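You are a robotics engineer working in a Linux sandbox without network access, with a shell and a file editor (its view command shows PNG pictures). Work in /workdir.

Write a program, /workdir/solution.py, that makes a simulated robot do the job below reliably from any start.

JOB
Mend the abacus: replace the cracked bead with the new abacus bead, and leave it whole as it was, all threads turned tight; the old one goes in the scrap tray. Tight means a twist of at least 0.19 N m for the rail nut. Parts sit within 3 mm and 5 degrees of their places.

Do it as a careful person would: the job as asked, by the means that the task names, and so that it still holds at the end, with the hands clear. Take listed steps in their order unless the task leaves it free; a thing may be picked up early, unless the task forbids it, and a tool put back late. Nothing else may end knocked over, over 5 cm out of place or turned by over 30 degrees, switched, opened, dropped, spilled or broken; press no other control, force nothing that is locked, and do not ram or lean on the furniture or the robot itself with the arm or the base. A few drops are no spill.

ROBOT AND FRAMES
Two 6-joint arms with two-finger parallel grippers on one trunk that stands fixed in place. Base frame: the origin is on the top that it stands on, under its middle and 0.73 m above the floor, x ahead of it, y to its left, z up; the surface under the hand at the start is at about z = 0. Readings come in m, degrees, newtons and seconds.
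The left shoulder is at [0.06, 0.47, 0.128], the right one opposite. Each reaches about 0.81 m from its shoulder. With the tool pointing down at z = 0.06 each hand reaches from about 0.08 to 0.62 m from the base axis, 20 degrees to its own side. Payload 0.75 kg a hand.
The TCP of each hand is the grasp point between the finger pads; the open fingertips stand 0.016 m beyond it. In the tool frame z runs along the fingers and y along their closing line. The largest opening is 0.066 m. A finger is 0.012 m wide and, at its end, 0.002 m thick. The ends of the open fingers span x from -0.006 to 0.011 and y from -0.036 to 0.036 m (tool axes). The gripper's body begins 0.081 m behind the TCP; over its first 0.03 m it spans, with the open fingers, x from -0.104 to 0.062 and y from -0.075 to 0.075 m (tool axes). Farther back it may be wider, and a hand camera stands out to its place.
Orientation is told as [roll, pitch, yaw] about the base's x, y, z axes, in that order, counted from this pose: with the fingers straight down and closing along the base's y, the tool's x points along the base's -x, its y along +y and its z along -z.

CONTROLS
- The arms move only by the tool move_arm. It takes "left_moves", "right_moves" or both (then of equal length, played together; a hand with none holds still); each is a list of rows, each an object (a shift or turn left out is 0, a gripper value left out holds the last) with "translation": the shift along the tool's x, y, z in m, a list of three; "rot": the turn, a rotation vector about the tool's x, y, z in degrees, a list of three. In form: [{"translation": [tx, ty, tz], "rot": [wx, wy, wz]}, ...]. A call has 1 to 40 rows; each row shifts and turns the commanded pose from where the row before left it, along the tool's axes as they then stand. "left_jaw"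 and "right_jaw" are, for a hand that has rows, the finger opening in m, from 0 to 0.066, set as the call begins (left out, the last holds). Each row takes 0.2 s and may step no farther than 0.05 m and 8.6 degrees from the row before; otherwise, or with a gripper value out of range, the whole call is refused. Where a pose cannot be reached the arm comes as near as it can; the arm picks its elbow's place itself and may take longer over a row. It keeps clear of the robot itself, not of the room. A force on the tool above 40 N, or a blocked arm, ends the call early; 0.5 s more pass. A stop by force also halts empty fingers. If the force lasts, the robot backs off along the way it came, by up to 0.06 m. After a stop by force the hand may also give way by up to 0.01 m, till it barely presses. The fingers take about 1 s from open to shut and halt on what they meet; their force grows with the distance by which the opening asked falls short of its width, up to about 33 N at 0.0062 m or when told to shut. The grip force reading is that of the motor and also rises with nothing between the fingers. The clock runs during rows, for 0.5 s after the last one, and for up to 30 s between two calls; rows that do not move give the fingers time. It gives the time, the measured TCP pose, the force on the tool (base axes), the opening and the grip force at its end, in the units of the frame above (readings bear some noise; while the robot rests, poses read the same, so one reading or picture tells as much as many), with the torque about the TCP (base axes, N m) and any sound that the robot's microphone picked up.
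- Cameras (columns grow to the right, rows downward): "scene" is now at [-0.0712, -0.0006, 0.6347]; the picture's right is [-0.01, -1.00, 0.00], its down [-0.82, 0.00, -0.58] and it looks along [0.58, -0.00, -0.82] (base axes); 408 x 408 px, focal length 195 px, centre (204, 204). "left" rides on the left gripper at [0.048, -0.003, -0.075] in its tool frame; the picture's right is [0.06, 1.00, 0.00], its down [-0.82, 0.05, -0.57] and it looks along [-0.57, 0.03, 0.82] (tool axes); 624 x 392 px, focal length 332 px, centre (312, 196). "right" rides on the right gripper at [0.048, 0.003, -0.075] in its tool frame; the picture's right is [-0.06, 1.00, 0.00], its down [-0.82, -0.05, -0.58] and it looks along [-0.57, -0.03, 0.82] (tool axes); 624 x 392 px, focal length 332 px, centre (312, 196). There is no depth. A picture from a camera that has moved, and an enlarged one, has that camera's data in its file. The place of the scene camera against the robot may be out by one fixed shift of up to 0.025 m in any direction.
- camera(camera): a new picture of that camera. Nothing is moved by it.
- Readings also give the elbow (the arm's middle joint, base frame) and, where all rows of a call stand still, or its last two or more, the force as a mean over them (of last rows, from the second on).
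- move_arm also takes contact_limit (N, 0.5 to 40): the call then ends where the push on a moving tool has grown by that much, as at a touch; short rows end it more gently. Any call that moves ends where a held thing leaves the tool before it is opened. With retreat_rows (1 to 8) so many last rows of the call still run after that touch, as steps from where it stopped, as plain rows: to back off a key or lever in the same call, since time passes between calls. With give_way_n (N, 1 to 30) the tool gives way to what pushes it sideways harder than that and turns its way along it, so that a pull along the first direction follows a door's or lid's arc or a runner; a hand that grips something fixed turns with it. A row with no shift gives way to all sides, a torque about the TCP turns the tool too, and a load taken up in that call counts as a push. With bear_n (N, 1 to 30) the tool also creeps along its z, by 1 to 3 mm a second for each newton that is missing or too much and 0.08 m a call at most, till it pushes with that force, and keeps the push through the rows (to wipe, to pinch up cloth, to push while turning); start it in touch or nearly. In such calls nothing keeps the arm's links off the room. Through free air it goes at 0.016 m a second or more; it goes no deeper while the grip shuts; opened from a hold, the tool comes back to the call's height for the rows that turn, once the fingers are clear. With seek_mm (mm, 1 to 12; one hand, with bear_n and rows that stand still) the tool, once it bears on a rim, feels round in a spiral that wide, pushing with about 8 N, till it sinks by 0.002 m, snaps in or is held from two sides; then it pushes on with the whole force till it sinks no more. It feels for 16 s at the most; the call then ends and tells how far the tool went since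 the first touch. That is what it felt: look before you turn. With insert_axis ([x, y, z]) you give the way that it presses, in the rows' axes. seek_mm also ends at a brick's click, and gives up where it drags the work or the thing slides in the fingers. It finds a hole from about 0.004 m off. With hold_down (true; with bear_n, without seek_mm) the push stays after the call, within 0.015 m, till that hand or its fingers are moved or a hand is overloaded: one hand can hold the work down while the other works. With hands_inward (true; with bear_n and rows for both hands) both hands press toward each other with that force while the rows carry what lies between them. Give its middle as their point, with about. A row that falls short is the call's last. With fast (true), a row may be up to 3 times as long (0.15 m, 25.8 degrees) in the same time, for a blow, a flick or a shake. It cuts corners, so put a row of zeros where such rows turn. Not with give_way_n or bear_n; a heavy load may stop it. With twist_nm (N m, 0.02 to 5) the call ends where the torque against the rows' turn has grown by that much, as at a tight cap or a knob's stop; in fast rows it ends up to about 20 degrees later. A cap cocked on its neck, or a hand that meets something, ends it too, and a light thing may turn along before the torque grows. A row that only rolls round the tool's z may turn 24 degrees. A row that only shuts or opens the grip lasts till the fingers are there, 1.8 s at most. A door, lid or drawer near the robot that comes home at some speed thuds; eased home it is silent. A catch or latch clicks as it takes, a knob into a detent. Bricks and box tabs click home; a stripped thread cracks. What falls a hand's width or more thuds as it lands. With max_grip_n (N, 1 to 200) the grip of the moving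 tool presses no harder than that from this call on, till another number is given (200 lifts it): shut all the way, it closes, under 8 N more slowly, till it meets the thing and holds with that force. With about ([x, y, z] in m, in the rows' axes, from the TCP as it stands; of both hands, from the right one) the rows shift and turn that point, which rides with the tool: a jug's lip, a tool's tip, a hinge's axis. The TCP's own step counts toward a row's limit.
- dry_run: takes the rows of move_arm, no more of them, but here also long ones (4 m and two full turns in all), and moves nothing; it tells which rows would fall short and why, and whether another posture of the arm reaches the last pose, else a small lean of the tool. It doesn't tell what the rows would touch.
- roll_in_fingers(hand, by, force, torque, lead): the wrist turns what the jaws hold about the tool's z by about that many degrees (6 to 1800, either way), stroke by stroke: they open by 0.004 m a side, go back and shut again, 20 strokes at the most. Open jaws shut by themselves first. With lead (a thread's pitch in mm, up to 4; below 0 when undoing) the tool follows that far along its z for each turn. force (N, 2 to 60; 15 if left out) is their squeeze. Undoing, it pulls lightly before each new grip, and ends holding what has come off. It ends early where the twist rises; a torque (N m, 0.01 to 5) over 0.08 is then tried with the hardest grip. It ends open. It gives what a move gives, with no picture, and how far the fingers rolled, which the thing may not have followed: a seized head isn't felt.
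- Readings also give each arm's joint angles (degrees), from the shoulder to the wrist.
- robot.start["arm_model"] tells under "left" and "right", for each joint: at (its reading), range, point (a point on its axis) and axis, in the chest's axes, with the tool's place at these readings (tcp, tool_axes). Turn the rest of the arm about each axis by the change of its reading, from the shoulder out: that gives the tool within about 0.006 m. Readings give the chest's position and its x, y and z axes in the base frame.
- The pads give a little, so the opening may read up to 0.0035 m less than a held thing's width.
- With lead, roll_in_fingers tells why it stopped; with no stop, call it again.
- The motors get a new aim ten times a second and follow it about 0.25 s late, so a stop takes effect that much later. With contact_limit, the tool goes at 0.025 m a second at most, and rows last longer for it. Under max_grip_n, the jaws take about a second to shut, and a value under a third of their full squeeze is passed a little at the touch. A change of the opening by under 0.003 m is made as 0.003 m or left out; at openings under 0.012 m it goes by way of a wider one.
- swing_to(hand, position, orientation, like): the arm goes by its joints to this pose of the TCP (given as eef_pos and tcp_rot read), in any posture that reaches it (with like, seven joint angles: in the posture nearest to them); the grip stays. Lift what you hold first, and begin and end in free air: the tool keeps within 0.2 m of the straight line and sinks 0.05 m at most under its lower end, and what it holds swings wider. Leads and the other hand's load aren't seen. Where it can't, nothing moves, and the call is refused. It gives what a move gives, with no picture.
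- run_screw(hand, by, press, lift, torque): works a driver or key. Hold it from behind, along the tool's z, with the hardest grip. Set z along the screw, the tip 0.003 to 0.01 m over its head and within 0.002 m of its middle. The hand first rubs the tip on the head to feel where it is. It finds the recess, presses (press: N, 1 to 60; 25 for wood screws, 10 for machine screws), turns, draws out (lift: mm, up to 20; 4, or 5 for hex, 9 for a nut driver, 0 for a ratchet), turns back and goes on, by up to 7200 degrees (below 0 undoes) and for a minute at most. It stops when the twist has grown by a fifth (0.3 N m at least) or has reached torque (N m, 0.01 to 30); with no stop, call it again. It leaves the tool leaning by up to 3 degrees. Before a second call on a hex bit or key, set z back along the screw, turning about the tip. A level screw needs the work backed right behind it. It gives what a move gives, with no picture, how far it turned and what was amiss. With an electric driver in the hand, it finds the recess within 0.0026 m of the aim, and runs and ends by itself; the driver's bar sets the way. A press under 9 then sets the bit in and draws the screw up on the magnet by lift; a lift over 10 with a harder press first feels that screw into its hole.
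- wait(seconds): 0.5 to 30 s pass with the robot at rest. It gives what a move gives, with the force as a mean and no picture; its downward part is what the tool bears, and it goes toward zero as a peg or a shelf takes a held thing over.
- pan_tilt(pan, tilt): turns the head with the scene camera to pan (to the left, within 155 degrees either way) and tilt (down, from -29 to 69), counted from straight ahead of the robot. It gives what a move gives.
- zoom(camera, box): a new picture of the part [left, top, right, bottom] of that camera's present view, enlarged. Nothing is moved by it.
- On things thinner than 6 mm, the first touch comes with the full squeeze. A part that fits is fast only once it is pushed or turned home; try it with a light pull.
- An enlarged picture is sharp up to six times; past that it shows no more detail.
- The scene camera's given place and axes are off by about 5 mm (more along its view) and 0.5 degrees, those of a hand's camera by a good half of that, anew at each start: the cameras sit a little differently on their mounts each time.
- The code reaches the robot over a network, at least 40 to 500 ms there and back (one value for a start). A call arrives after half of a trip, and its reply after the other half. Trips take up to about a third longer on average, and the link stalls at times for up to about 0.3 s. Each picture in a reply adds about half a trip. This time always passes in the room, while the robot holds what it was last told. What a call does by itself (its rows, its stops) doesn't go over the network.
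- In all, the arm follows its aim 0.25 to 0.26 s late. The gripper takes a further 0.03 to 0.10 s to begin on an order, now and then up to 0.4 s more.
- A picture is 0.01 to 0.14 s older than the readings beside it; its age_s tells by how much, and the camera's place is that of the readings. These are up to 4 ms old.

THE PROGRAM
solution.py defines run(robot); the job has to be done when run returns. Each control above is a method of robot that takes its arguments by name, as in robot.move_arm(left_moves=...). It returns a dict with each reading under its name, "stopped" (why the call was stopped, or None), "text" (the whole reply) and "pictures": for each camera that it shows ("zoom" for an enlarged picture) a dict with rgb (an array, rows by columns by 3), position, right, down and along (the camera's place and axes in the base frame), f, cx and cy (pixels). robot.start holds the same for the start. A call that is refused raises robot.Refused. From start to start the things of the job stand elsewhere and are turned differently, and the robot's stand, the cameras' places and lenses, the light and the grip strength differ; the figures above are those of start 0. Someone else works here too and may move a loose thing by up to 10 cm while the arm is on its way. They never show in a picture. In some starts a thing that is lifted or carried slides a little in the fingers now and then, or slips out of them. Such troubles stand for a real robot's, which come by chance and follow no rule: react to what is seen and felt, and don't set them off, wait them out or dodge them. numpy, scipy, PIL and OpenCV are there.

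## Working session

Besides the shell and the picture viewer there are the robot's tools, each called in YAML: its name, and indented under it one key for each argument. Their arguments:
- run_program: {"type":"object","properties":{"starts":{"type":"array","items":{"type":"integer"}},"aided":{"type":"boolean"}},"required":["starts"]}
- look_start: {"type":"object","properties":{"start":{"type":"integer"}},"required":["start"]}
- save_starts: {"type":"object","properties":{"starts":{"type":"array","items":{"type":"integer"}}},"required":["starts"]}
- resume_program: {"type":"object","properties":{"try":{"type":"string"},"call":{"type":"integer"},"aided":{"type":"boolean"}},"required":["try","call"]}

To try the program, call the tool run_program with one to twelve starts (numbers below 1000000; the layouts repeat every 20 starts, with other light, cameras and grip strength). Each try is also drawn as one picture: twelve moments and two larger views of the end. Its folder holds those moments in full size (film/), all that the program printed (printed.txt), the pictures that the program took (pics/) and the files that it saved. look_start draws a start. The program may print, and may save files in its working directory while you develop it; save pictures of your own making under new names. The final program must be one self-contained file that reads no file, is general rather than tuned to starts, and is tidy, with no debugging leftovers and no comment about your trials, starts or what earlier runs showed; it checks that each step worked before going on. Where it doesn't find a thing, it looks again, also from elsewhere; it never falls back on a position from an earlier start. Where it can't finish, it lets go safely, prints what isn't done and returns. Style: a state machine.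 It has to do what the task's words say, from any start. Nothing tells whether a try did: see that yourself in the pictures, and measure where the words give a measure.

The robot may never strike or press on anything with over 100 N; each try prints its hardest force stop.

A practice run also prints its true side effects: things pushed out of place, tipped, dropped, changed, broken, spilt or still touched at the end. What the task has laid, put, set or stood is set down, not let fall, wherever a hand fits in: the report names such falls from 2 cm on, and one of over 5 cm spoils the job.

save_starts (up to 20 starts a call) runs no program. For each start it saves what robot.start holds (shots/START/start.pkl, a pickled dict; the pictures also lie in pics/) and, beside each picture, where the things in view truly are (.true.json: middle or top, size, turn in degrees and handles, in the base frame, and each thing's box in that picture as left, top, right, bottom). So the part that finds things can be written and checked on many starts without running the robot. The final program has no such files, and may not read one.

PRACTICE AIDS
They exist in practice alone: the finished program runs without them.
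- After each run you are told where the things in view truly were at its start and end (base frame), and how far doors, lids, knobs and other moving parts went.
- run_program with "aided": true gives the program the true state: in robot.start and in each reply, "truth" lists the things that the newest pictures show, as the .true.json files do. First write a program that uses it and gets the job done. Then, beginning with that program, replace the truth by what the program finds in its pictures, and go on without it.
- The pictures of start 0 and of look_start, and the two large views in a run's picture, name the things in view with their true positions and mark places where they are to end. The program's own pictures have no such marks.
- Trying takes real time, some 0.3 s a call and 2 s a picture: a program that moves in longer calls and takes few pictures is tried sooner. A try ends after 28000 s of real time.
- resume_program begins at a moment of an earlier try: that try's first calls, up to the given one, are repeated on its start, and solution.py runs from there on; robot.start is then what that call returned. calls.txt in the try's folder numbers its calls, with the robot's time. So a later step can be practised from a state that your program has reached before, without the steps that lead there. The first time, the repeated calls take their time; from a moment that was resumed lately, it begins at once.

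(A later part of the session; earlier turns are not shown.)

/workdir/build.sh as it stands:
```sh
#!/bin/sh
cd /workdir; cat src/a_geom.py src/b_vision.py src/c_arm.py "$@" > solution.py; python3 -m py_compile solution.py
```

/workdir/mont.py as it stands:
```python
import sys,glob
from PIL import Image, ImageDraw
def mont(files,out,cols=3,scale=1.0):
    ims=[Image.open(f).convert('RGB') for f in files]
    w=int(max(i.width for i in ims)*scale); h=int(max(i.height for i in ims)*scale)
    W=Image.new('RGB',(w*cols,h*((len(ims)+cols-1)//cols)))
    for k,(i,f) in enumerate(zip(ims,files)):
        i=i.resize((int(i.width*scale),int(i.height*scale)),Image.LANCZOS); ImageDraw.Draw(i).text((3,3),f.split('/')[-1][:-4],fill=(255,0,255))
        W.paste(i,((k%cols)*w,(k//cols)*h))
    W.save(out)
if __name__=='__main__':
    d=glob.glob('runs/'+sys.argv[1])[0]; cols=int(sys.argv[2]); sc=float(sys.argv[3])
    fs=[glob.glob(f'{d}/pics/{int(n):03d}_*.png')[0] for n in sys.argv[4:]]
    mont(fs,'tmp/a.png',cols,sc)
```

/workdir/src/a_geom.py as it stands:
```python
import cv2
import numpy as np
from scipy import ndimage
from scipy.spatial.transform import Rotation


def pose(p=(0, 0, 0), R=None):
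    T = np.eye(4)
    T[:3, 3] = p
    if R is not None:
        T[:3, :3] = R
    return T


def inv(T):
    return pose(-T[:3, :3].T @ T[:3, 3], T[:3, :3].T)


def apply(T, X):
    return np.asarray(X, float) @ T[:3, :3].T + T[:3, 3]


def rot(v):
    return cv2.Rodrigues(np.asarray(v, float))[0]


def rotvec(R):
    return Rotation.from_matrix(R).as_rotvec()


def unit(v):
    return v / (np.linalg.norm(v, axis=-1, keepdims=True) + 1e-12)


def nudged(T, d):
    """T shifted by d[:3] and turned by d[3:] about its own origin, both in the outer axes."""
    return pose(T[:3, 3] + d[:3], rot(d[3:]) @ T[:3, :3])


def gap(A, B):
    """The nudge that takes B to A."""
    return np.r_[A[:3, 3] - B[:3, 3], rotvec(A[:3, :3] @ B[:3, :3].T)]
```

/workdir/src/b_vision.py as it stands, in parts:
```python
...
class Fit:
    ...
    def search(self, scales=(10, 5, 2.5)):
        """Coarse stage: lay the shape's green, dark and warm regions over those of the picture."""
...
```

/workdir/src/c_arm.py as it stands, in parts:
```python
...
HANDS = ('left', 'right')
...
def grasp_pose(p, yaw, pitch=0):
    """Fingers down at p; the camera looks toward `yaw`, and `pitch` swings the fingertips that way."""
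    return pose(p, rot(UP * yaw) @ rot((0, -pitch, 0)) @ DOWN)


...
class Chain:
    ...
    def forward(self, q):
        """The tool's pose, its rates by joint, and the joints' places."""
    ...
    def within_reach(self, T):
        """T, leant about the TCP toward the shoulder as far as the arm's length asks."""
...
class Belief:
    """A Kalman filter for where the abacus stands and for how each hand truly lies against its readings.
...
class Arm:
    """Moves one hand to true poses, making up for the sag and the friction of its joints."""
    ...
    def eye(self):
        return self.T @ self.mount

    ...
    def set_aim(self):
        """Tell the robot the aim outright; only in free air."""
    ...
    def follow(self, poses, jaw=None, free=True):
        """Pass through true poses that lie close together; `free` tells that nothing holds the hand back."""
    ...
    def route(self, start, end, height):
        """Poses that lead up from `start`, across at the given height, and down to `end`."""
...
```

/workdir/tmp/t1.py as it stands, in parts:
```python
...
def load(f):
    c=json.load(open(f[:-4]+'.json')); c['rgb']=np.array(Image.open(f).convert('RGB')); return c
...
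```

run_program:
  starts: [3,4,5,6,7,8,9,10,12,13,14,18]
  aided: true

```text
start 3: the program ran to its end; ended at 27 s after 27 calls; force stops 0; side effects: none; picture: runs/009_start3/film.png
truly, at the start (base frame, m): abacus beam middle [0.188, 0.15, 0.059], turned -90.0 degrees; abacus bead middle [0.264, 0.007, 0.009], turned 92.0 degrees; abacus rail middle [0.188, 0.15, 0.156], turned -90.0 degrees; rail nut middle [0.188, 0.246, 0.17], turned -90.0 degrees; rail nut middle [0.188, 0.054, 0.17], turned -90.0 degrees; soroban scrap top [0.255, -0.092, 0.004], turned 166.0 degrees; leaflet middle [0.51, 0.445, 0.133], turned -84.0 degrees; abacus frame middle [0.188, 0.15, 0.091], turned -90.0 degrees; polish tin middle [0.538, -0.37, 0.013], turned -90.0 degrees
truly, at the end (base frame, m): abacus bead middle [0.188, 0.218, 0.033], turned -90.0 degrees; abacus bead middle [0.188, 0.184, 0.033], turned -90.0 degrees; abacus bead middle [0.188, 0.15, 0.033], turned -90.0 degrees; abacus bead middle [0.188, 0.116, 0.033], turned -90.0 degrees; abacus bead middle [0.188, 0.082, 0.033], turned -90.0 degrees; abacus beam middle [0.188, 0.15, 0.059], turned -90.0 degrees; abacus bead middle [0.188, 0.218, 0.074], turned -90.0 degrees; abacus bead middle [0.188, 0.218, 0.091], turned -90.0 degrees; abacus bead middle [0.188, 0.218, 0.108], turned -90.0 degrees; abacus bead middle [0.188, 0.218, 0.125], turned -90.0 degrees; abacus bead middle [0.188, 0.184, 0.074], turned -90.0 degrees; abacus bead middle [0.188, 0.184, 0.091], turned -90.0 degrees; abacus bead middle [0.188, 0.184, 0.108], turned -90.0 degrees; abacus bead middle [0.188, 0.184, 0.125], turned -90.0 degrees; abacus bead middle [0.188, 0.15, 0.074], turned -90.0 degrees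; abacus bead middle [0.264, 0.007, 0.009], turned 92.0 degrees

start 4: the program ran to its end; ended at 32 s after 19 calls; force stops 0; side effects: none; picture: runs/009_start4/film.png
truly, at the start (base frame, m): abacus bead middle [0.288, 0.068, 0.033], turned -90.0 degrees; abacus bead middle [0.288, 0.034, 0.033], turned -90.0 degrees; abacus beam middle [0.288, 0.0, 0.059], turned -90.0 degrees; abacus bead middle [0.288, 0.068, 0.074], turned -90.0 degrees; abacus bead middle [0.288, 0.068, 0.091], turned -90.0 degrees; abacus bead middle [0.288, 0.068, 0.108], turned -90.0 degrees; abacus bead middle [0.288, 0.068, 0.125], turned -90.0 degrees; abacus bead middle [0.288, 0.034, 0.074], turned -90.0 degrees; abacus bead middle [0.288, 0.034, 0.091], turned -90.0 degrees; abacus bead middle [0.288, 0.034, 0.108], turned -90.0 degrees; abacus bead middle [0.288, 0.034, 0.125], turned -90.0 degrees; abacus bead middle [0.288, 0.0, 0.074], turned -90.0 degrees; abacus bead middle [0.13, -0.023, 0.009], turned -77.0 degrees; abacus bead middle [0.288, 0.0, 0.108], turned -90.0 degrees; abacus bead middle [0.288, 0.0, 0.125], turned -90.0 degrees; abacus bead middle [0.288, -0.034, 0.074], turned -90.0 degrees
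truly, at the end (base frame, m): abacus bead middle [0.288, 0.068, 0.033], turned -90.0 degrees; abacus bead middle [0.288, 0.034, 0.033], turned -90.0 degrees; abacus bead middle [0.288, 0.0, 0.033], turned -90.0 degrees; abacus bead middle [0.288, -0.034, 0.033], turned -90.0 degrees; abacus bead middle [0.288, -0.068, 0.033], turned -90.0 degrees; abacus beam middle [0.288, 0.0, 0.059], turned -90.0 degrees; abacus bead middle [0.288, 0.068, 0.074], turned -90.0 degrees; abacus bead middle [0.288, 0.068, 0.091], turned -90.0 degrees; abacus bead middle [0.288, 0.068, 0.108], turned -90.0 degrees; abacus bead middle [0.288, 0.068, 0.125], turned -90.0 degrees; abacus bead middle [0.288, 0.034, 0.074], turned -90.0 degrees; abacus bead middle [0.288, 0.034, 0.091], turned -90.0 degrees; abacus bead middle [0.288, 0.034, 0.108], turned -90.0 degrees; abacus bead middle [0.288, 0.034, 0.125], turned -90.0 degrees; abacus bead middle [0.288, 0.0, 0.074], turned -90.0 degrees; abacus bead middle [0.13, -0.023, 0.009], turned -77.0 degrees

start 5: the program ran to its end; ended at 26 s after 19 calls; force stops 0; side effects: none; picture: runs/009_start5/film.png
truly, at the start (base frame, m): abacus bead middle [0.338, 0.218, 0.033], turned -90.0 degrees; abacus bead middle [0.338, 0.184, 0.033], turned -90.0 degrees; abacus bead middle [0.338, 0.15, 0.033], turned -90.0 degrees; abacus bead middle [0.338, 0.116, 0.033], turned -90.0 degrees; abacus bead middle [0.338, 0.082, 0.033], turned -90.0 degrees; abacus beam middle [0.338, 0.15, 0.059], turned -90.0 degrees; abacus bead middle [0.338, 0.218, 0.074], turned -90.0 degrees; abacus bead middle [0.338, 0.218, 0.091], turned -90.0 degrees; abacus bead middle [0.338, 0.218, 0.108], turned -90.0 degrees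; abacus bead middle [0.338, 0.218, 0.125], turned -90.0 degrees; abacus bead middle [0.338, 0.184, 0.074], turned -90.0 degrees; abacus bead middle [0.338, 0.184, 0.091], turned -90.0 degrees; abacus bead middle [0.338, 0.184, 0.108], turned -90.0 degrees; abacus bead middle [0.338, 0.184, 0.125], turned -90.0 degrees; abacus bead middle [0.338, 0.15, 0.074], turned -90.0 degrees; abacus bead middle [0.248, 0.188, 0.009], turned -62.0 degrees
truly, at the end (base frame, m): abacus bead middle [0.338, 0.218, 0.033], turned -90.0 degrees; abacus bead middle [0.338, 0.184, 0.033], turned -90.0 degrees; abacus bead middle [0.338, 0.15, 0.033], turned -90.0 degrees; abacus bead middle [0.338, 0.116, 0.033], turned -90.0 degrees; abacus bead middle [0.338, 0.082, 0.033], turned -90.0 degrees; abacus beam middle [0.338, 0.15, 0.059], turned -90.0 degrees; abacus bead middle [0.338, 0.218, 0.074], turned -90.0 degrees; abacus bead middle [0.338, 0.218, 0.091], turned -90.0 degrees; abacus bead middle [0.338, 0.218, 0.108], turned -90.0 degrees; abacus bead middle [0.338, 0.218, 0.125], turned -90.0 degrees; abacus bead middle [0.338, 0.184, 0.074], turned -90.0 degrees; abacus bead middle [0.338, 0.184, 0.091], turned -90.0 degrees; abacus bead middle [0.338, 0.184, 0.108], turned -90.0 degrees; abacus bead middle [0.338, 0.184, 0.125], turned -90.0 degrees; abacus bead middle [0.338, 0.15, 0.074], turned -90.0 degrees; abacus bead middle [0.248, 0.188, 0.009], turned -62.0 degrees

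start 6: the program ran to its end; ended at 29 s after 19 calls; force stops 0; side effects: none; picture: runs/009_start6/film.png
truly, at the start (base frame, m): abacus beam middle [0.238, 0.1, 0.059], turned -90.0 degrees; abacus bead middle [0.238, 0.168, 0.125], turned -90.0 degrees; abacus bead middle [0.238, 0.1, 0.125], turned -90.0 degrees; abacus bead middle [0.238, 0.066, 0.125], turned -90.0 degrees; abacus rail middle [0.238, 0.1, 0.156], turned -90.0 degrees; rail nut middle [0.238, 0.196, 0.17], turned -90.0 degrees; rail nut middle [0.238, 0.004, 0.17], turned -90.0 degrees; soroban scrap top [0.274, -0.142, 0.004], turned -155.0 degrees; abacus frame middle [0.238, 0.1, 0.091], turned -90.0 degrees; leaflet middle [0.499, 0.278, 0.133], turned -98.0 degrees; scrap tray middle [0.274, -0.142, 0.013], turned -155.0 degrees
truly, at the end (base frame, m): abacus bead middle [0.238, 0.168, 0.033], turned -90.0 degrees; abacus bead middle [0.238, 0.134, 0.033], turned -90.0 degrees; abacus bead middle [0.238, 0.1, 0.033], turned -90.0 degrees; abacus bead middle [0.238, 0.066, 0.033], turned -90.0 degrees; abacus bead middle [0.238, 0.032, 0.033], turned -90.0 degrees; abacus beam middle [0.238, 0.1, 0.059], turned -90.0 degrees; abacus bead middle [0.238, 0.168, 0.074], turned -90.0 degrees; abacus bead middle [0.238, 0.168, 0.091], turned -90.0 degrees; abacus bead middle [0.238, 0.168, 0.108], turned -90.0 degrees; abacus bead middle [0.238, 0.168, 0.125], turned -90.0 degrees; abacus bead middle [0.238, 0.134, 0.074], turned -90.0 degrees; abacus bead middle [0.238, 0.134, 0.091], turned -90.0 degrees; abacus bead middle [0.238, 0.134, 0.108], turned -90.0 degrees; abacus bead middle [0.238, 0.134, 0.125], turned -90.0 degrees; abacus bead middle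 [0.238, 0.1, 0.074], turned -90.0 degrees; abacus bead middle [0.328, 0.257, 0.009], turned 106.0 degrees

start 7: the program ran to its end; ended at 33 s after 19 calls; force stops 0; side effects: none; picture: runs/009_start7/film.png
truly, at the start (base frame, m): abacus bead middle [0.338, 0.168, 0.033], turned -90.0 degrees; abacus bead middle [0.338, 0.134, 0.033], turned -90.0 degrees; abacus bead middle [0.338, 0.1, 0.033], turned -90.0 degrees; abacus bead middle [0.338, 0.066, 0.033], turned -90.0 degrees; abacus bead middle [0.338, 0.032, 0.033], turned -90.0 degrees; abacus beam middle [0.338, 0.1, 0.059], turned -90.0 degrees; abacus bead middle [0.338, 0.168, 0.074], turned -90.0 degrees; abacus bead middle [0.338, 0.168, 0.091], turned -90.0 degrees; abacus bead middle [0.338, 0.168, 0.108], turned -90.0 degrees; abacus bead middle [0.338, 0.168, 0.125], turned -90.0 degrees; abacus bead middle [0.338, 0.134, 0.074], turned -90.0 degrees; abacus bead middle [0.338, 0.134, 0.091], turned -90.0 degrees; abacus bead middle [0.338, 0.134, 0.108], turned -90.0 degrees; abacus bead middle [0.338, 0.134, 0.125], turned -90.0 degrees; abacus bead middle [0.338, 0.1, 0.074], turned -90.0 degrees; abacus bead middle [0.434, -0.113, 0.009], turned -146.0 degrees
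truly, at the end (base frame, m): abacus bead middle [0.338, 0.168, 0.033], turned -90.0 degrees; abacus bead middle [0.338, 0.134, 0.033], turned -90.0 degrees; abacus bead middle [0.338, 0.1, 0.033], turned -90.0 degrees; abacus bead middle [0.338, 0.066, 0.033], turned -90.0 degrees; abacus bead middle [0.338, 0.032, 0.033], turned -90.0 degrees; abacus beam middle [0.338, 0.1, 0.059], turned -90.0 degrees; abacus bead middle [0.338, 0.168, 0.074], turned -90.0 degrees; abacus bead middle [0.338, 0.168, 0.091], turned -90.0 degrees; abacus bead middle [0.338, 0.168, 0.108], turned -90.0 degrees; abacus bead middle [0.338, 0.168, 0.125], turned -90.0 degrees; abacus bead middle [0.338, 0.134, 0.074], turned -90.0 degrees; abacus bead middle [0.338, 0.134, 0.091], turned -90.0 degrees; abacus bead middle [0.338, 0.134, 0.108], turned -90.0 degrees; abacus bead middle [0.338, 0.134, 0.125], turned -90.0 degrees; abacus bead middle [0.338, 0.1, 0.074], turned -90.0 degrees; abacus bead middle [0.434, -0.113, 0.009], turned -146.0 degrees

start 8: the program ran to its end; ended at 31 s after 19 calls; force stops 0; side effects: none; picture: runs/009_start8/film.png
truly, at the start (base frame, m): abacus beam middle [0.238, 0.1, 0.059], turned -90.0 degrees; abacus bead middle [0.305, -0.063, 0.009], turned -145.0 degrees; abacus rail middle [0.238, 0.1, 0.156], turned -90.0 degrees; rail nut middle [0.238, 0.196, 0.17], turned -90.0 degrees; rail nut middle [0.238, 0.004, 0.17], turned -90.0 degrees; soroban scrap top [0.126, -0.12, 0.004], turned 146.0 degrees; abacus frame middle [0.238, 0.1, 0.091], turned -90.0 degrees; scrap tray middle [0.126, -0.12, 0.013], turned 146.0 degrees; leaflet middle [0.483, 0.392, 0.133], turned -86.0 degrees
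truly, at the end (base frame, m): abacus bead middle [0.238, 0.168, 0.033], turned -90.0 degrees; abacus bead middle [0.238, 0.134, 0.033], turned -90.0 degrees; abacus bead middle [0.238, 0.1, 0.033], turned -90.0 degrees; abacus bead middle [0.238, 0.066, 0.033], turned -90.0 degrees; abacus bead middle [0.238, 0.032, 0.033], turned -90.0 degrees; abacus beam middle [0.238, 0.1, 0.059], turned -90.0 degrees; abacus bead middle [0.238, 0.168, 0.074], turned -90.0 degrees; abacus bead middle [0.238, 0.168, 0.091], turned -90.0 degrees; abacus bead middle [0.238, 0.168, 0.108], turned -90.0 degrees; abacus bead middle [0.238, 0.168, 0.125], turned -90.0 degrees; abacus bead middle [0.238, 0.134, 0.074], turned -90.0 degrees; abacus bead middle [0.238, 0.134, 0.091], turned -90.0 degrees; abacus bead middle [0.238, 0.134, 0.108], turned -90.0 degrees; abacus bead middle [0.238, 0.134, 0.125], turned -90.0 degrees; abacus bead middle [0.238, 0.1, 0.074], turned -90.0 degrees; abacus bead middle [0.305, -0.063, 0.009], turned -145.0 degrees

start 9: the program ran to its end; ended at 34 s after 19 calls; force stops 0; side effects: none; picture: runs/009_start9/film.png
truly, at the start (base frame, m): abacus bead middle [0.288, 0.068, 0.033], turned -90.0 degrees; abacus bead middle [0.288, 0.034, 0.033], turned -90.0 degrees; abacus bead middle [0.288, 0.0, 0.033], turned -90.0 degrees; abacus bead middle [0.288, -0.034, 0.033], turned -90.0 degrees; abacus bead middle [0.288, -0.068, 0.033], turned -90.0 degrees; abacus beam middle [0.288, 0.0, 0.059], turned -90.0 degrees; abacus bead middle [0.288, 0.068, 0.074], turned -90.0 degrees; abacus bead middle [0.288, 0.068, 0.091], turned -90.0 degrees; abacus bead middle [0.288, 0.068, 0.108], turned -90.0 degrees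; abacus bead middle [0.288, 0.068, 0.125], turned -90.0 degrees; abacus bead middle [0.288, 0.034, 0.074], turned -90.0 degrees; abacus bead middle [0.288, 0.034, 0.091], turned -90.0 degrees; abacus bead middle [0.288, 0.034, 0.108], turned -90.0 degrees; abacus bead middle [0.288, 0.034, 0.125], turned -90.0 degrees; abacus bead middle [0.288, 0.0, 0.074], turned -90.0 degrees; abacus bead middle [0.37, -0.146, 0.009], turned 126.0 degrees
truly, at the end (base frame, m): abacus bead middle [0.288, 0.068, 0.033], turned -90.0 degrees; abacus bead middle [0.288, 0.034, 0.033], turned -90.0 degrees; abacus bead middle [0.288, 0.0, 0.033], turned -90.0 degrees; abacus bead middle [0.288, -0.034, 0.033], turned -90.0 degrees; abacus bead middle [0.288, -0.068, 0.033], turned -90.0 degrees; abacus beam middle [0.288, 0.0, 0.059], turned -90.0 degrees; abacus bead middle [0.288, 0.068, 0.074], turned -90.0 degrees; abacus bead middle [0.288, 0.068, 0.091], turned -90.0 degrees; abacus bead middle [0.288, 0.068, 0.108], turned -90.0 degrees; abacus bead middle [0.288, 0.068, 0.125], turned -90.0 degrees; abacus bead middle [0.288, 0.034, 0.074], turned -90.0 degrees; abacus bead middle [0.288, 0.034, 0.091], turned -90.0 degrees; abacus bead middle [0.288, 0.034, 0.108], turned -90.0 degrees; abacus bead middle [0.288, 0.034, 0.125], turned -90.0 degrees; abacus bead middle [0.288, 0.0, 0.074], turned -90.0 degrees; abacus bead middle [0.37, -0.146, 0.009], turned 126.0 degrees

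start 10: the program ran to its end; ended at 35 s after 19 calls; force stops 0; side effects: none; picture: runs/009_start10/film.png
truly, at the start (base frame, m): abacus bead middle [0.338, 0.168, 0.033], turned -90.0 degrees; abacus bead middle [0.338, 0.134, 0.033], turned -90.0 degrees; abacus bead middle [0.338, 0.1, 0.033], turned -90.0 degrees; abacus bead middle [0.338, 0.066, 0.033], turned -90.0 degrees; abacus beam middle [0.338, 0.1, 0.059], turned -90.0 degrees; abacus bead middle [0.338, 0.168, 0.074], turned -90.0 degrees; abacus bead middle [0.338, 0.168, 0.091], turned -90.0 degrees; abacus bead middle [0.338, 0.168, 0.108], turned -90.0 degrees; abacus bead middle [0.338, 0.168, 0.125], turned -90.0 degrees; abacus bead middle [0.338, 0.134, 0.074], turned -90.0 degrees; abacus bead middle [0.338, 0.134, 0.091], turned -90.0 degrees; abacus bead middle [0.338, 0.134, 0.108], turned -90.0 degrees; abacus bead middle [0.338, 0.134, 0.125], turned -90.0 degrees; abacus bead middle [0.338, 0.1, 0.074], turned -90.0 degrees; abacus bead middle [0.451, -0.003, 0.009], turned -61.0 degrees; abacus bead middle [0.338, 0.1, 0.108], turned -90.0 degrees
truly, at the end (base frame, m): abacus bead middle [0.338, 0.168, 0.033], turned -90.0 degrees; abacus bead middle [0.338, 0.134, 0.033], turned -90.0 degrees; abacus bead middle [0.338, 0.1, 0.033], turned -90.0 degrees; abacus bead middle [0.338, 0.066, 0.033], turned -90.0 degrees; abacus bead middle [0.338, 0.032, 0.033], turned -90.0 degrees; abacus beam middle [0.338, 0.1, 0.059], turned -90.0 degrees; abacus bead middle [0.338, 0.168, 0.074], turned -90.0 degrees; abacus bead middle [0.338, 0.168, 0.091], turned -90.0 degrees; abacus bead middle [0.338, 0.168, 0.108], turned -90.0 degrees; abacus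 bead middle [0.338, 0.168, 0.125], turned -90.0 degrees; abacus bead middle [0.338, 0.134, 0.074], turned -90.0 degrees; abacus bead middle [0.338, 0.134, 0.091], turned -90.0 degrees; abacus bead middle [0.338, 0.134, 0.108], turned -90.0 degrees; abacus bead middle [0.338, 0.134, 0.125], turned -90.0 degrees; abacus bead middle [0.338, 0.1, 0.074], turned -90.0 degrees; abacus bead middle [0.451, -0.003, 0.009], turned -61.0 degrees

start 12: the program ran to its end; ended at 37 s after 19 calls; force stops 0; side effects: none; picture: runs/009_start12/film.png
truly, at the start (base frame, m): abacus beam middle [0.238, 0.05, 0.059], turned -90.0 degrees; abacus bead middle [0.238, 0.118, 0.125], turned -90.0 degrees; abacus bead middle [0.238, 0.084, 0.125], turned -90.0 degrees; abacus bead middle [0.14, -0.198, 0.009], turned -6.0 degrees; abacus bead middle [0.238, 0.05, 0.125], turned -90.0 degrees; abacus bead middle [0.238, 0.016, 0.125], turned -90.0 degrees; abacus bead middle [0.238, -0.018, 0.125], turned -90.0 degrees; abacus rail middle [0.238, 0.05, 0.156], turned -90.0 degrees; rail nut middle [0.238, 0.146, 0.17], turned -90.0 degrees; rail nut middle [0.238, -0.046, 0.17], turned -90.0 degrees; soroban scrap top [0.302, -0.162, 0.004], turned -74.0 degrees; abacus frame middle [0.238, 0.05, 0.091], turned -90.0 degrees; scrap tray middle [0.302, -0.162, 0.013], turned -74.0 degrees; leaflet middle [0.546, 0.211, 0.133], turned -87.0 degrees
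truly, at the end (base frame, m): abacus bead middle [0.238, 0.118, 0.033], turned -90.0 degrees; abacus bead middle [0.238, 0.084, 0.033], turned -90.0 degrees; abacus bead middle [0.238, 0.05, 0.033], turned -90.0 degrees; abacus bead middle [0.238, 0.016, 0.033], turned -90.0 degrees; abacus bead middle [0.238, -0.018, 0.033], turned -90.0 degrees; abacus beam middle [0.238, 0.05, 0.059], turned -90.0 degrees; abacus bead middle [0.238, 0.118, 0.074], turned -90.0 degrees; abacus bead middle [0.238, 0.118, 0.091], turned -90.0 degrees; abacus bead middle [0.238, 0.118, 0.108], turned -90.0 degrees; abacus bead middle [0.238, 0.118, 0.125], turned -90.0 degrees; abacus bead middle [0.238, 0.084, 0.074], turned -90.0 degrees; abacus bead middle [0.238, 0.084, 0.091], turned -90.0 degrees; abacus bead middle [0.238, 0.084, 0.108], turned -90.0 degrees; abacus bead middle [0.238, 0.084, 0.125], turned -90.0 degrees; abacus bead middle [0.238, 0.05, 0.074], turned -90.0 degrees; abacus bead middle [0.14, -0.198, 0.009], turned -6.0 degrees

start 13: the program ran to its end; ended at 26 s after 19 calls; force stops 0; side effects: none; picture: runs/009_start13/film.png
truly, at the start (base frame, m): abacus beam middle [0.288, 0.15, 0.059], turned -90.0 degrees; abacus bead middle [0.265, -0.086, 0.009], turned -96.0 degrees; abacus bead middle [0.288, 0.116, 0.125], turned -90.0 degrees; abacus rail middle [0.288, 0.15, 0.156], turned -90.0 degrees; rail nut middle [0.288, 0.246, 0.17], turned -90.0 degrees; rail nut middle [0.288, 0.054, 0.17], turned -90.0 degrees; soroban scrap top [0.367, -0.186, 0.004], turned -96.0 degrees; abacus frame middle [0.288, 0.15, 0.091], turned -90.0 degrees; leaflet middle [0.487, 0.451, 0.133], turned -80.0 degrees; scrap tray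 middle [0.367, -0.186, 0.013], turned -96.0 degrees
truly, at the end (base frame, m): abacus bead middle [0.288, 0.218, 0.033], turned -90.0 degrees; abacus bead middle [0.288, 0.184, 0.033], turned -90.0 degrees; abacus bead middle [0.288, 0.15, 0.033], turned -90.0 degrees; abacus bead middle [0.288, 0.116, 0.033], turned -90.0 degrees; abacus bead middle [0.288, 0.082, 0.033], turned -90.0 degrees; abacus beam middle [0.288, 0.15, 0.059], turned -90.0 degrees; abacus bead middle [0.288, 0.218, 0.074], turned -90.0 degrees; abacus bead middle [0.288, 0.218, 0.091], turned -90.0 degrees; abacus bead middle [0.288, 0.218, 0.108], turned -90.0 degrees; abacus bead middle [0.288, 0.218, 0.125], turned -90.0 degrees; abacus bead middle [0.288, 0.184, 0.074], turned -90.0 degrees; abacus bead middle [0.288, 0.184, 0.091], turned -90.0 degrees; abacus bead middle [0.288, 0.184, 0.108], turned -90.0 degrees; abacus bead middle [0.288, 0.184, 0.125], turned -90.0 degrees; abacus bead middle [0.288, 0.15, 0.074], turned -90.0 degrees; abacus bead middle [0.265, -0.086, 0.009], turned -96.0 degrees

start 14: the program ran to its end; ended at 28 s after 19 calls; force stops 0; side effects: none; picture: runs/009_start14/film.png
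truly, at the start (base frame, m): abacus beam middle [0.188, 0.1, 0.059], turned -90.0 degrees; abacus bead middle [0.188, 0.168, 0.074], turned -90.0 degrees; abacus bead middle [0.188, 0.168, 0.091], turned -90.0 degrees; abacus bead middle [0.188, 0.168, 0.108], turned -90.0 degrees; abacus bead middle [0.188, 0.168, 0.125], turned -90.0 degrees; abacus bead middle [0.188, 0.134, 0.108], turned -90.0 degrees; abacus bead middle [0.188, 0.134, 0.125], turned -90.0 degrees; abacus bead middle [0.099, -0.097, 0.009], turned 170.0 degrees; abacus bead middle [0.188, 0.1, 0.108], turned -90.0 degrees; abacus bead middle [0.188, 0.1, 0.125], turned -90.0 degrees; abacus bead middle [0.188, 0.066, 0.108], turned -90.0 degrees; abacus bead middle [0.188, 0.066, 0.125], turned -90.0 degrees; abacus bead middle [0.188, 0.032, 0.125], turned -90.0 degrees; abacus rail middle [0.188, 0.1, 0.156], turned -90.0 degrees; rail nut middle [0.188, 0.196, 0.17], turned -90.0 degrees; rail nut middle [0.188, 0.004, 0.17], turned -90.0 degrees
truly, at the end (base frame, m): abacus bead middle [0.188, 0.168, 0.033], turned -90.0 degrees; abacus bead middle [0.188, 0.134, 0.033], turned -90.0 degrees; abacus bead middle [0.188, 0.1, 0.033], turned -90.0 degrees; abacus bead middle [0.188, 0.066, 0.033], turned -90.0 degrees; abacus bead middle [0.188, 0.032, 0.033], turned -90.0 degrees; abacus beam middle [0.188, 0.1, 0.059], turned -90.0 degrees; abacus bead middle [0.188, 0.168, 0.074], turned -90.0 degrees; abacus bead middle [0.188, 0.168, 0.091], turned -90.0 degrees; abacus bead middle [0.188, 0.168, 0.108], turned -90.0 degrees; abacus bead middle [0.188, 0.168, 0.125], turned -90.0 degrees; abacus bead middle [0.188, 0.134, 0.074], turned -90.0 degrees; abacus bead middle [0.188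, 0.134, 0.091], turned -90.0 degrees; abacus bead middle [0.188, 0.134, 0.108], turned -90.0 degrees; abacus bead middle [0.188, 0.134, 0.125], turned -90.0 degrees; abacus bead middle [0.188, 0.1, 0.074], turned -90.0 degrees; abacus bead middle [0.099, -0.097, 0.009], turned 170.0 degrees

start 18: the program ran to its end; ended at 28 s after 19 calls; force stops 0; side effects: none; picture: runs/009_start18/film.png
truly, at the start (base frame, m): abacus beam middle [0.288, 0.15, 0.059], turned -90.0 degrees; abacus bead middle [0.288, 0.218, 0.108], turned -90.0 degrees; abacus bead middle [0.288, 0.218, 0.125], turned -90.0 degrees; abacus bead middle [0.288, 0.184, 0.125], turned -90.0 degrees; abacus bead middle [0.288, 0.15, 0.074], turned -90.0 degrees; abacus bead middle [0.444, 0.142, 0.009], turned -141.0 degrees; abacus bead middle [0.288, 0.15, 0.125], turned -90.0 degrees; abacus bead middle [0.288, 0.116, 0.074], turned -90.0 degrees; abacus bead middle [0.288, 0.116, 0.091], turned -90.0 degrees; abacus bead middle [0.288, 0.116, 0.108], turned -90.0 degrees; abacus bead middle [0.288, 0.116, 0.125], turned -90.0 degrees; abacus bead middle [0.288, 0.082, 0.074], turned -90.0 degrees; abacus bead middle [0.288, 0.082, 0.091], turned -90.0 degrees; abacus bead middle [0.288, 0.082, 0.108], turned -90.0 degrees; abacus bead middle [0.288, 0.082, 0.125], turned -90.0 degrees; abacus rail middle [0.288, 0.15, 0.156], turned -90.0 degrees
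truly, at the end (base frame, m): abacus bead middle [0.288, 0.218, 0.033], turned -90.0 degrees; abacus bead middle [0.288, 0.184, 0.033], turned -90.0 degrees; abacus bead middle [0.288, 0.15, 0.033], turned -90.0 degrees; abacus bead middle [0.288, 0.116, 0.033], turned -90.0 degrees; abacus bead middle [0.288, 0.082, 0.033], turned -90.0 degrees; abacus beam middle [0.288, 0.15, 0.059], turned -90.0 degrees; abacus bead middle [0.288, 0.218, 0.074], turned -90.0 degrees; abacus bead middle [0.288, 0.218, 0.091], turned -90.0 degrees; abacus bead middle [0.288, 0.218, 0.108], turned -90.0 degrees; abacus bead middle [0.288, 0.218, 0.125], turned -90.0 degrees; abacus bead middle [0.288, 0.184, 0.074], turned -90.0 degrees; abacus bead middle [0.288, 0.184, 0.091], turned -90.0 degrees; abacus bead middle [0.288, 0.184, 0.108], turned -90.0 degrees; abacus bead middle [0.288, 0.184, 0.125], turned -90.0 degrees; abacus bead middle [0.288, 0.15, 0.074], turned -90.0 degrees; abacus bead middle [0.444, 0.142, 0.009], turned -141.0 degrees
```

```bash
cd /workdir
python3 - <<'E'
import pickle,glob,numpy as np
np.set_printoptions(precision=1,suppress=True,linewidth=200)
B,L=pickle.load(open('runs/009_start3/log.pkl','rb'))
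for e in L:
    if e[0]=='pole': print(e[1:4],e[4][20:200])
for s in (4,5,7,14):
    B,L=pickle.load(open(f'runs/009_start{s}/log.pkl','rb'))
    print(s,*[e[4][:3]*1000 for e in L if e[0]=='travel'])
from mont import mont
fs=[sorted(glob.glob(f'runs/009_start{s}/pics/*zoom.png'))[0] for s in (3,4,5,6,7,8,9,10,12,13,14,18)]
mont(fs,'tmp/a.png',4,1.15)
E
ls runs/009_start6/pics | grep png
```

```text
(-1.57, 0.24, 0.2)  short: row 1 (row 1: the arm would meet the robot's body; short by 0.046 m and 3.0 degrees; no clear posture reaches the last pose from here; it does with the tool turned by [0.0,
(-1.57, 0.03, 0.2)  short: row 1 (row 1: the arm would meet the robot's body; short by 0.075 m and 3.0 degrees; no clear posture reaches the last pose from here; it does with the tool turned by [0.0,
(0, 0.24, 0.2)  short: row 1 (row 1: the arm would meet the robot's body; short by 0.046 m and 17.0 degrees; no clear posture reaches the last pose from here; it does with the tool turned by [-11
(0, 0.03, 0.2)  short: row 1 (row 1: the arm would meet the robot's body; short by 0.075 m and 17.0 degrees; no clear posture reaches the last pose from here; it does with the tool turned by [-11
(-0.8, 0.24, 0.2)  short: row 1 (row 1: the arm would meet the robot's body; short by 0.046 m and 7.0 degrees; no clear posture reaches the last pose from here; it does with the tool turned by [-10.
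(-0.8, 0.03, 0.2)  short: row 1 (row 1: the arm would meet the robot's body; short by 0.075 m and 6.0 degrees; no clear posture reaches the last pose from here; it does with the tool turned by [-10.
(-2.6, 0.24, 0.2)  short: row 1 (row 1: the arm would meet the robot's body; short by 0.045 m and 16.0 degrees; no clear posture reaches the last pose from here; it does with the tool turned by [-8.
(-2.6, 0.03, 0.2)  short: row 1 (row 1: the arm would meet the robot's body; short by 0.074 m and 16.0 degrees; no clear posture reaches the last pose from here; it does with the tool turned by [-8.
4 [-0.2  2.6  0.8] [ 0.2 -1.3  0.7] [-1.3  1.6  0.8] [ 1.5 -2.4  0.1] [-4.6 -1.5  0.8] [ 1.5 -0.5 -3.8] [-2.3 -2.2  2.4]
5 [-0.3  0.1  0.6] [-0.8  2.5  0.1] [ 3.9 -2.1  0.1] [ 1.  -1.5  1. ] [ 0.1  1.1 -0.4] [ 1.2  1.  -0.9] [-0.4 -1.5  0.4]
7 [ 2.6 -0.1  0.5] [ 4.6 -0.1  0.2] [-1.8 -6.1  6.2] [2.  1.  0.1] [-0.9 -0.4  2.8] [-0.8  0.8 -1.9] [-1.6 -2.3  1.8]
14 [ 1.3 -0.1  0.6] [-1.8 -1.3  0.1] [ -2.5  10.3 -51.9] [  9.1   8.9 -48.4] [ 1.2  0.6 -0.2] [-3.9 -7.6  0.1] [-13.9  12.4  -1.8]
000_left.png
000_right.png
000_scene.png
007_scene.png
008_zoom.png
009_zoom.png
010_right.png
012_right.png
015_left.png
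017_left.png
020_left.png
022_left.png
```

View /workdir/tmp/a.png

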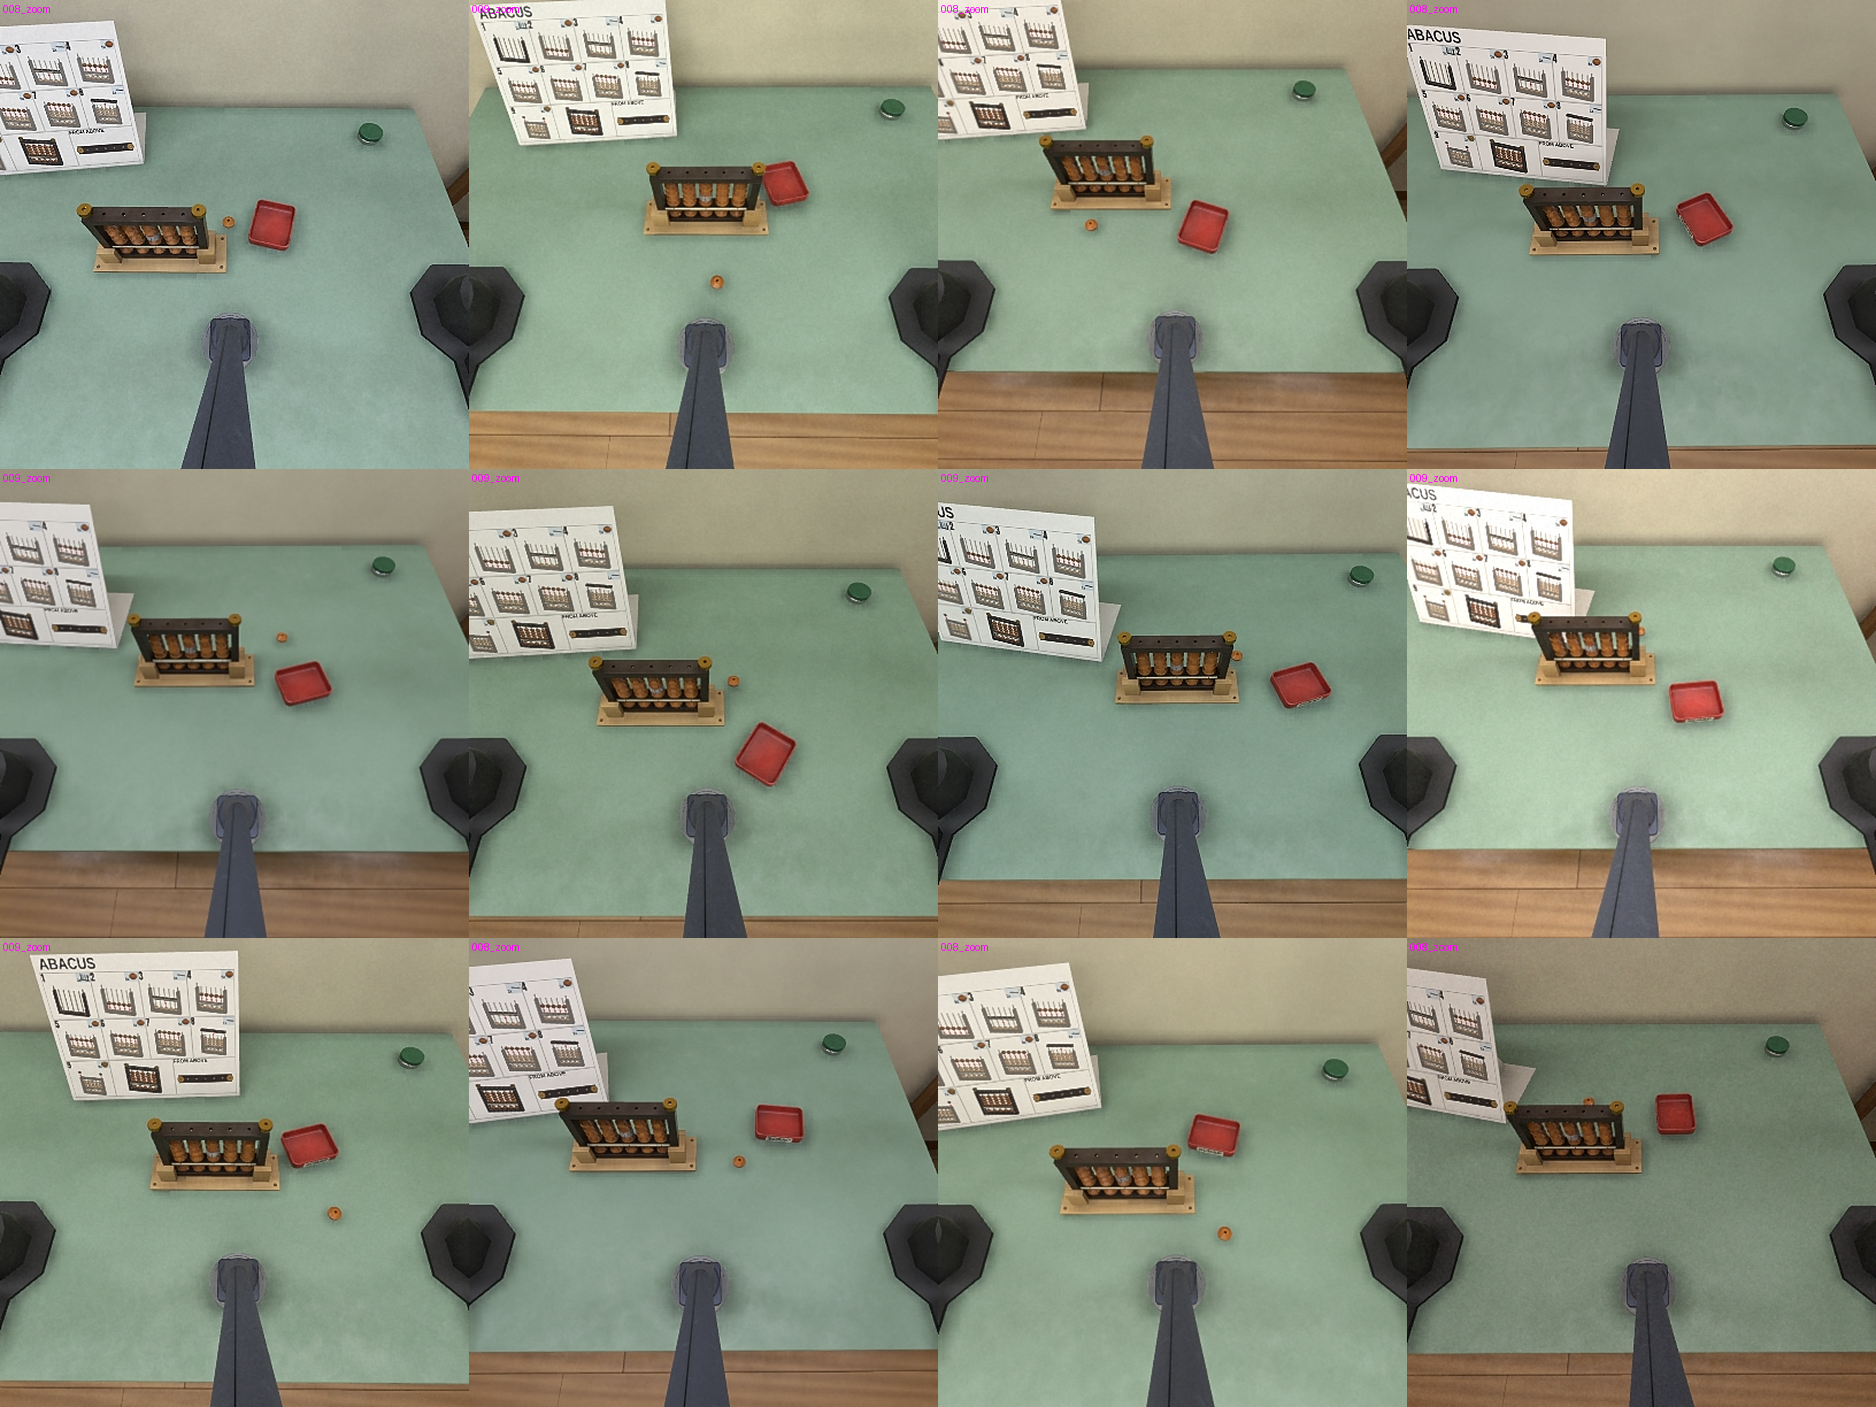

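```bash
cd /workdir; cat > src/x4.py <<'E'

import pickle,re
np.set_printoptions(precision=3,suppress=True,linewidth=200)
def run(robot):
    belief=Belief(); arms={h:Arm(robot,h,belief) for h in HANDS}; log=[]
    for h,a in arms.items():
        a.set_aim(); s=1 if h=='left' else -1
        a.follow(a.route(a.T,grasp_pose((.25,.42*s,.32),-.3*s),.32))
    for h,s in (('left',1),('right',-1)):
      a=arms[h]; a.follow(a.route(a.T,grasp_pose((.3,.25*s,.3),-.8*s),.3)); a.set_aim()
      for z in (.02,.24) if h=='left' else (.02,):
        for yaw in (-1.57,0,-3.1,1.) if h=='left' else (-1.57,0):
            o=[]
            for y in (.35,.3,.25,.2,.15,.1,.05,0,-.05,-.1):
                x0=.3 if y>.04 else .24 if y>-.06 else .18
                P=[a.chain.forward(a.aim)[0],a.chain.within_reach(grasp_pose((x0,y*s,z),yaw*s)),a.chain.within_reach(grasp_pose((-.1,y*s,z),yaw*s))]
                rows=[]
                for u,v in zip(P,P[1:]):
                    d=gap(inv(u)@v,np.eye(4)); rows.append({'translation':d[:3].tolist(),'rot':np.degrees(d[3:]).tolist()})
                t=robot.dry_run(**{h+'_moves':rows})['text']; log.append((h,z,yaw,y,t))
                m=re.search(r'row 2: ([^;]*); short by ([\d.]+)',t)
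                o.append('  ok  ' if not m else '%.3f%s'%(-.1+float(m[2]),'*' if 'row 1' in t else ' ' if 'body' in m[1] else '?'))
            print(h[0],z,'%5.2f'%yaw,*o)
      a.follow(a.route(a.T,grasp_pose((.25,.42*s,.32),-.3*s),.32))
    pickle.dump(log,open('log.pkl','wb'))
E
./build.sh src/x4.py
```

```text
(no output)
```

run_program:
  starts: [3]
  aided: true

```text
start 3: the program ran to its end; ended at 34 s after 110 calls; force stops 0; side effects: none; picture: runs/010_start3/film.png
truly, at the start (base frame, m): abacus beam middle [0.188, 0.15, 0.059], turned -90.0 degrees; abacus bead middle [0.264, 0.007, 0.009], turned 92.0 degrees; abacus rail middle [0.188, 0.15, 0.156], turned -90.0 degrees; rail nut middle [0.188, 0.246, 0.17], turned -90.0 degrees; rail nut middle [0.188, 0.054, 0.17], turned -90.0 degrees; soroban scrap top [0.255, -0.092, 0.004], turned 166.0 degrees; leaflet middle [0.51, 0.445, 0.133], turned -84.0 degrees; abacus frame middle [0.188, 0.15, 0.091], turned -90.0 degrees; polish tin middle [0.538, -0.37, 0.013], turned -90.0 degrees
truly, at the end (base frame, m): abacus beam middle [0.188, 0.15, 0.059], turned -90.0 degrees; abacus bead middle [0.264, 0.007, 0.009], turned 92.0 degrees; abacus rail middle [0.188, 0.15, 0.156], turned -90.0 degrees; rail nut middle [0.188, 0.246, 0.17], turned -90.0 degrees; rail nut middle [0.188, 0.054, 0.17], turned -90.0 degrees; soroban scrap top [0.255, -0.092, 0.004], turned 166.0 degrees; leaflet middle [0.51, 0.445, 0.133], turned -84.0 degrees; abacus frame middle [0.188, 0.15, 0.091], turned -90.0 degrees; polish tin middle [0.538, -0.37, 0.013], turned -90.0 degrees
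l 0.02 -1.57 0.186  0.100  0.111  0.124  0.135  0.147  0.158  0.170  0.182    ok  
l 0.02  0.00 0.188  0.100  0.111  0.124  0.135  0.146  0.159  0.170  0.182    ok  
l 0.02 -3.10 0.190  0.100  0.110  0.123  0.136  0.147  0.159  0.171  0.183    ok  
l 0.02  1.00 0.197  0.101  0.114  0.126  0.137  0.149  0.160  0.169  0.182    ok  
l 0.24 -1.57 0.089  0.100  0.111  0.124  0.135  0.147  0.158  0.171  0.183    ok  
l 0.24  0.00 0.089  0.100  0.111  0.124  0.135  0.146  0.159  0.170  0.182    ok  
l 0.24 -3.10 0.087  0.100  0.111  0.123  0.136  0.147  0.159  0.171  0.183    ok  
l 0.24  1.00 0.090  0.101  0.114  0.126  0.137  0.149  0.160  0.171  0.182    ok  
r 0.02 -1.57 0.183  0.100  0.111  0.124  0.135  0.147  0.158  0.170  0.182    ok  
r 0.02  0.00 0.187  0.100  0.111  0.124  0.135  0.146  0.159  0.170  0.182    ok
```

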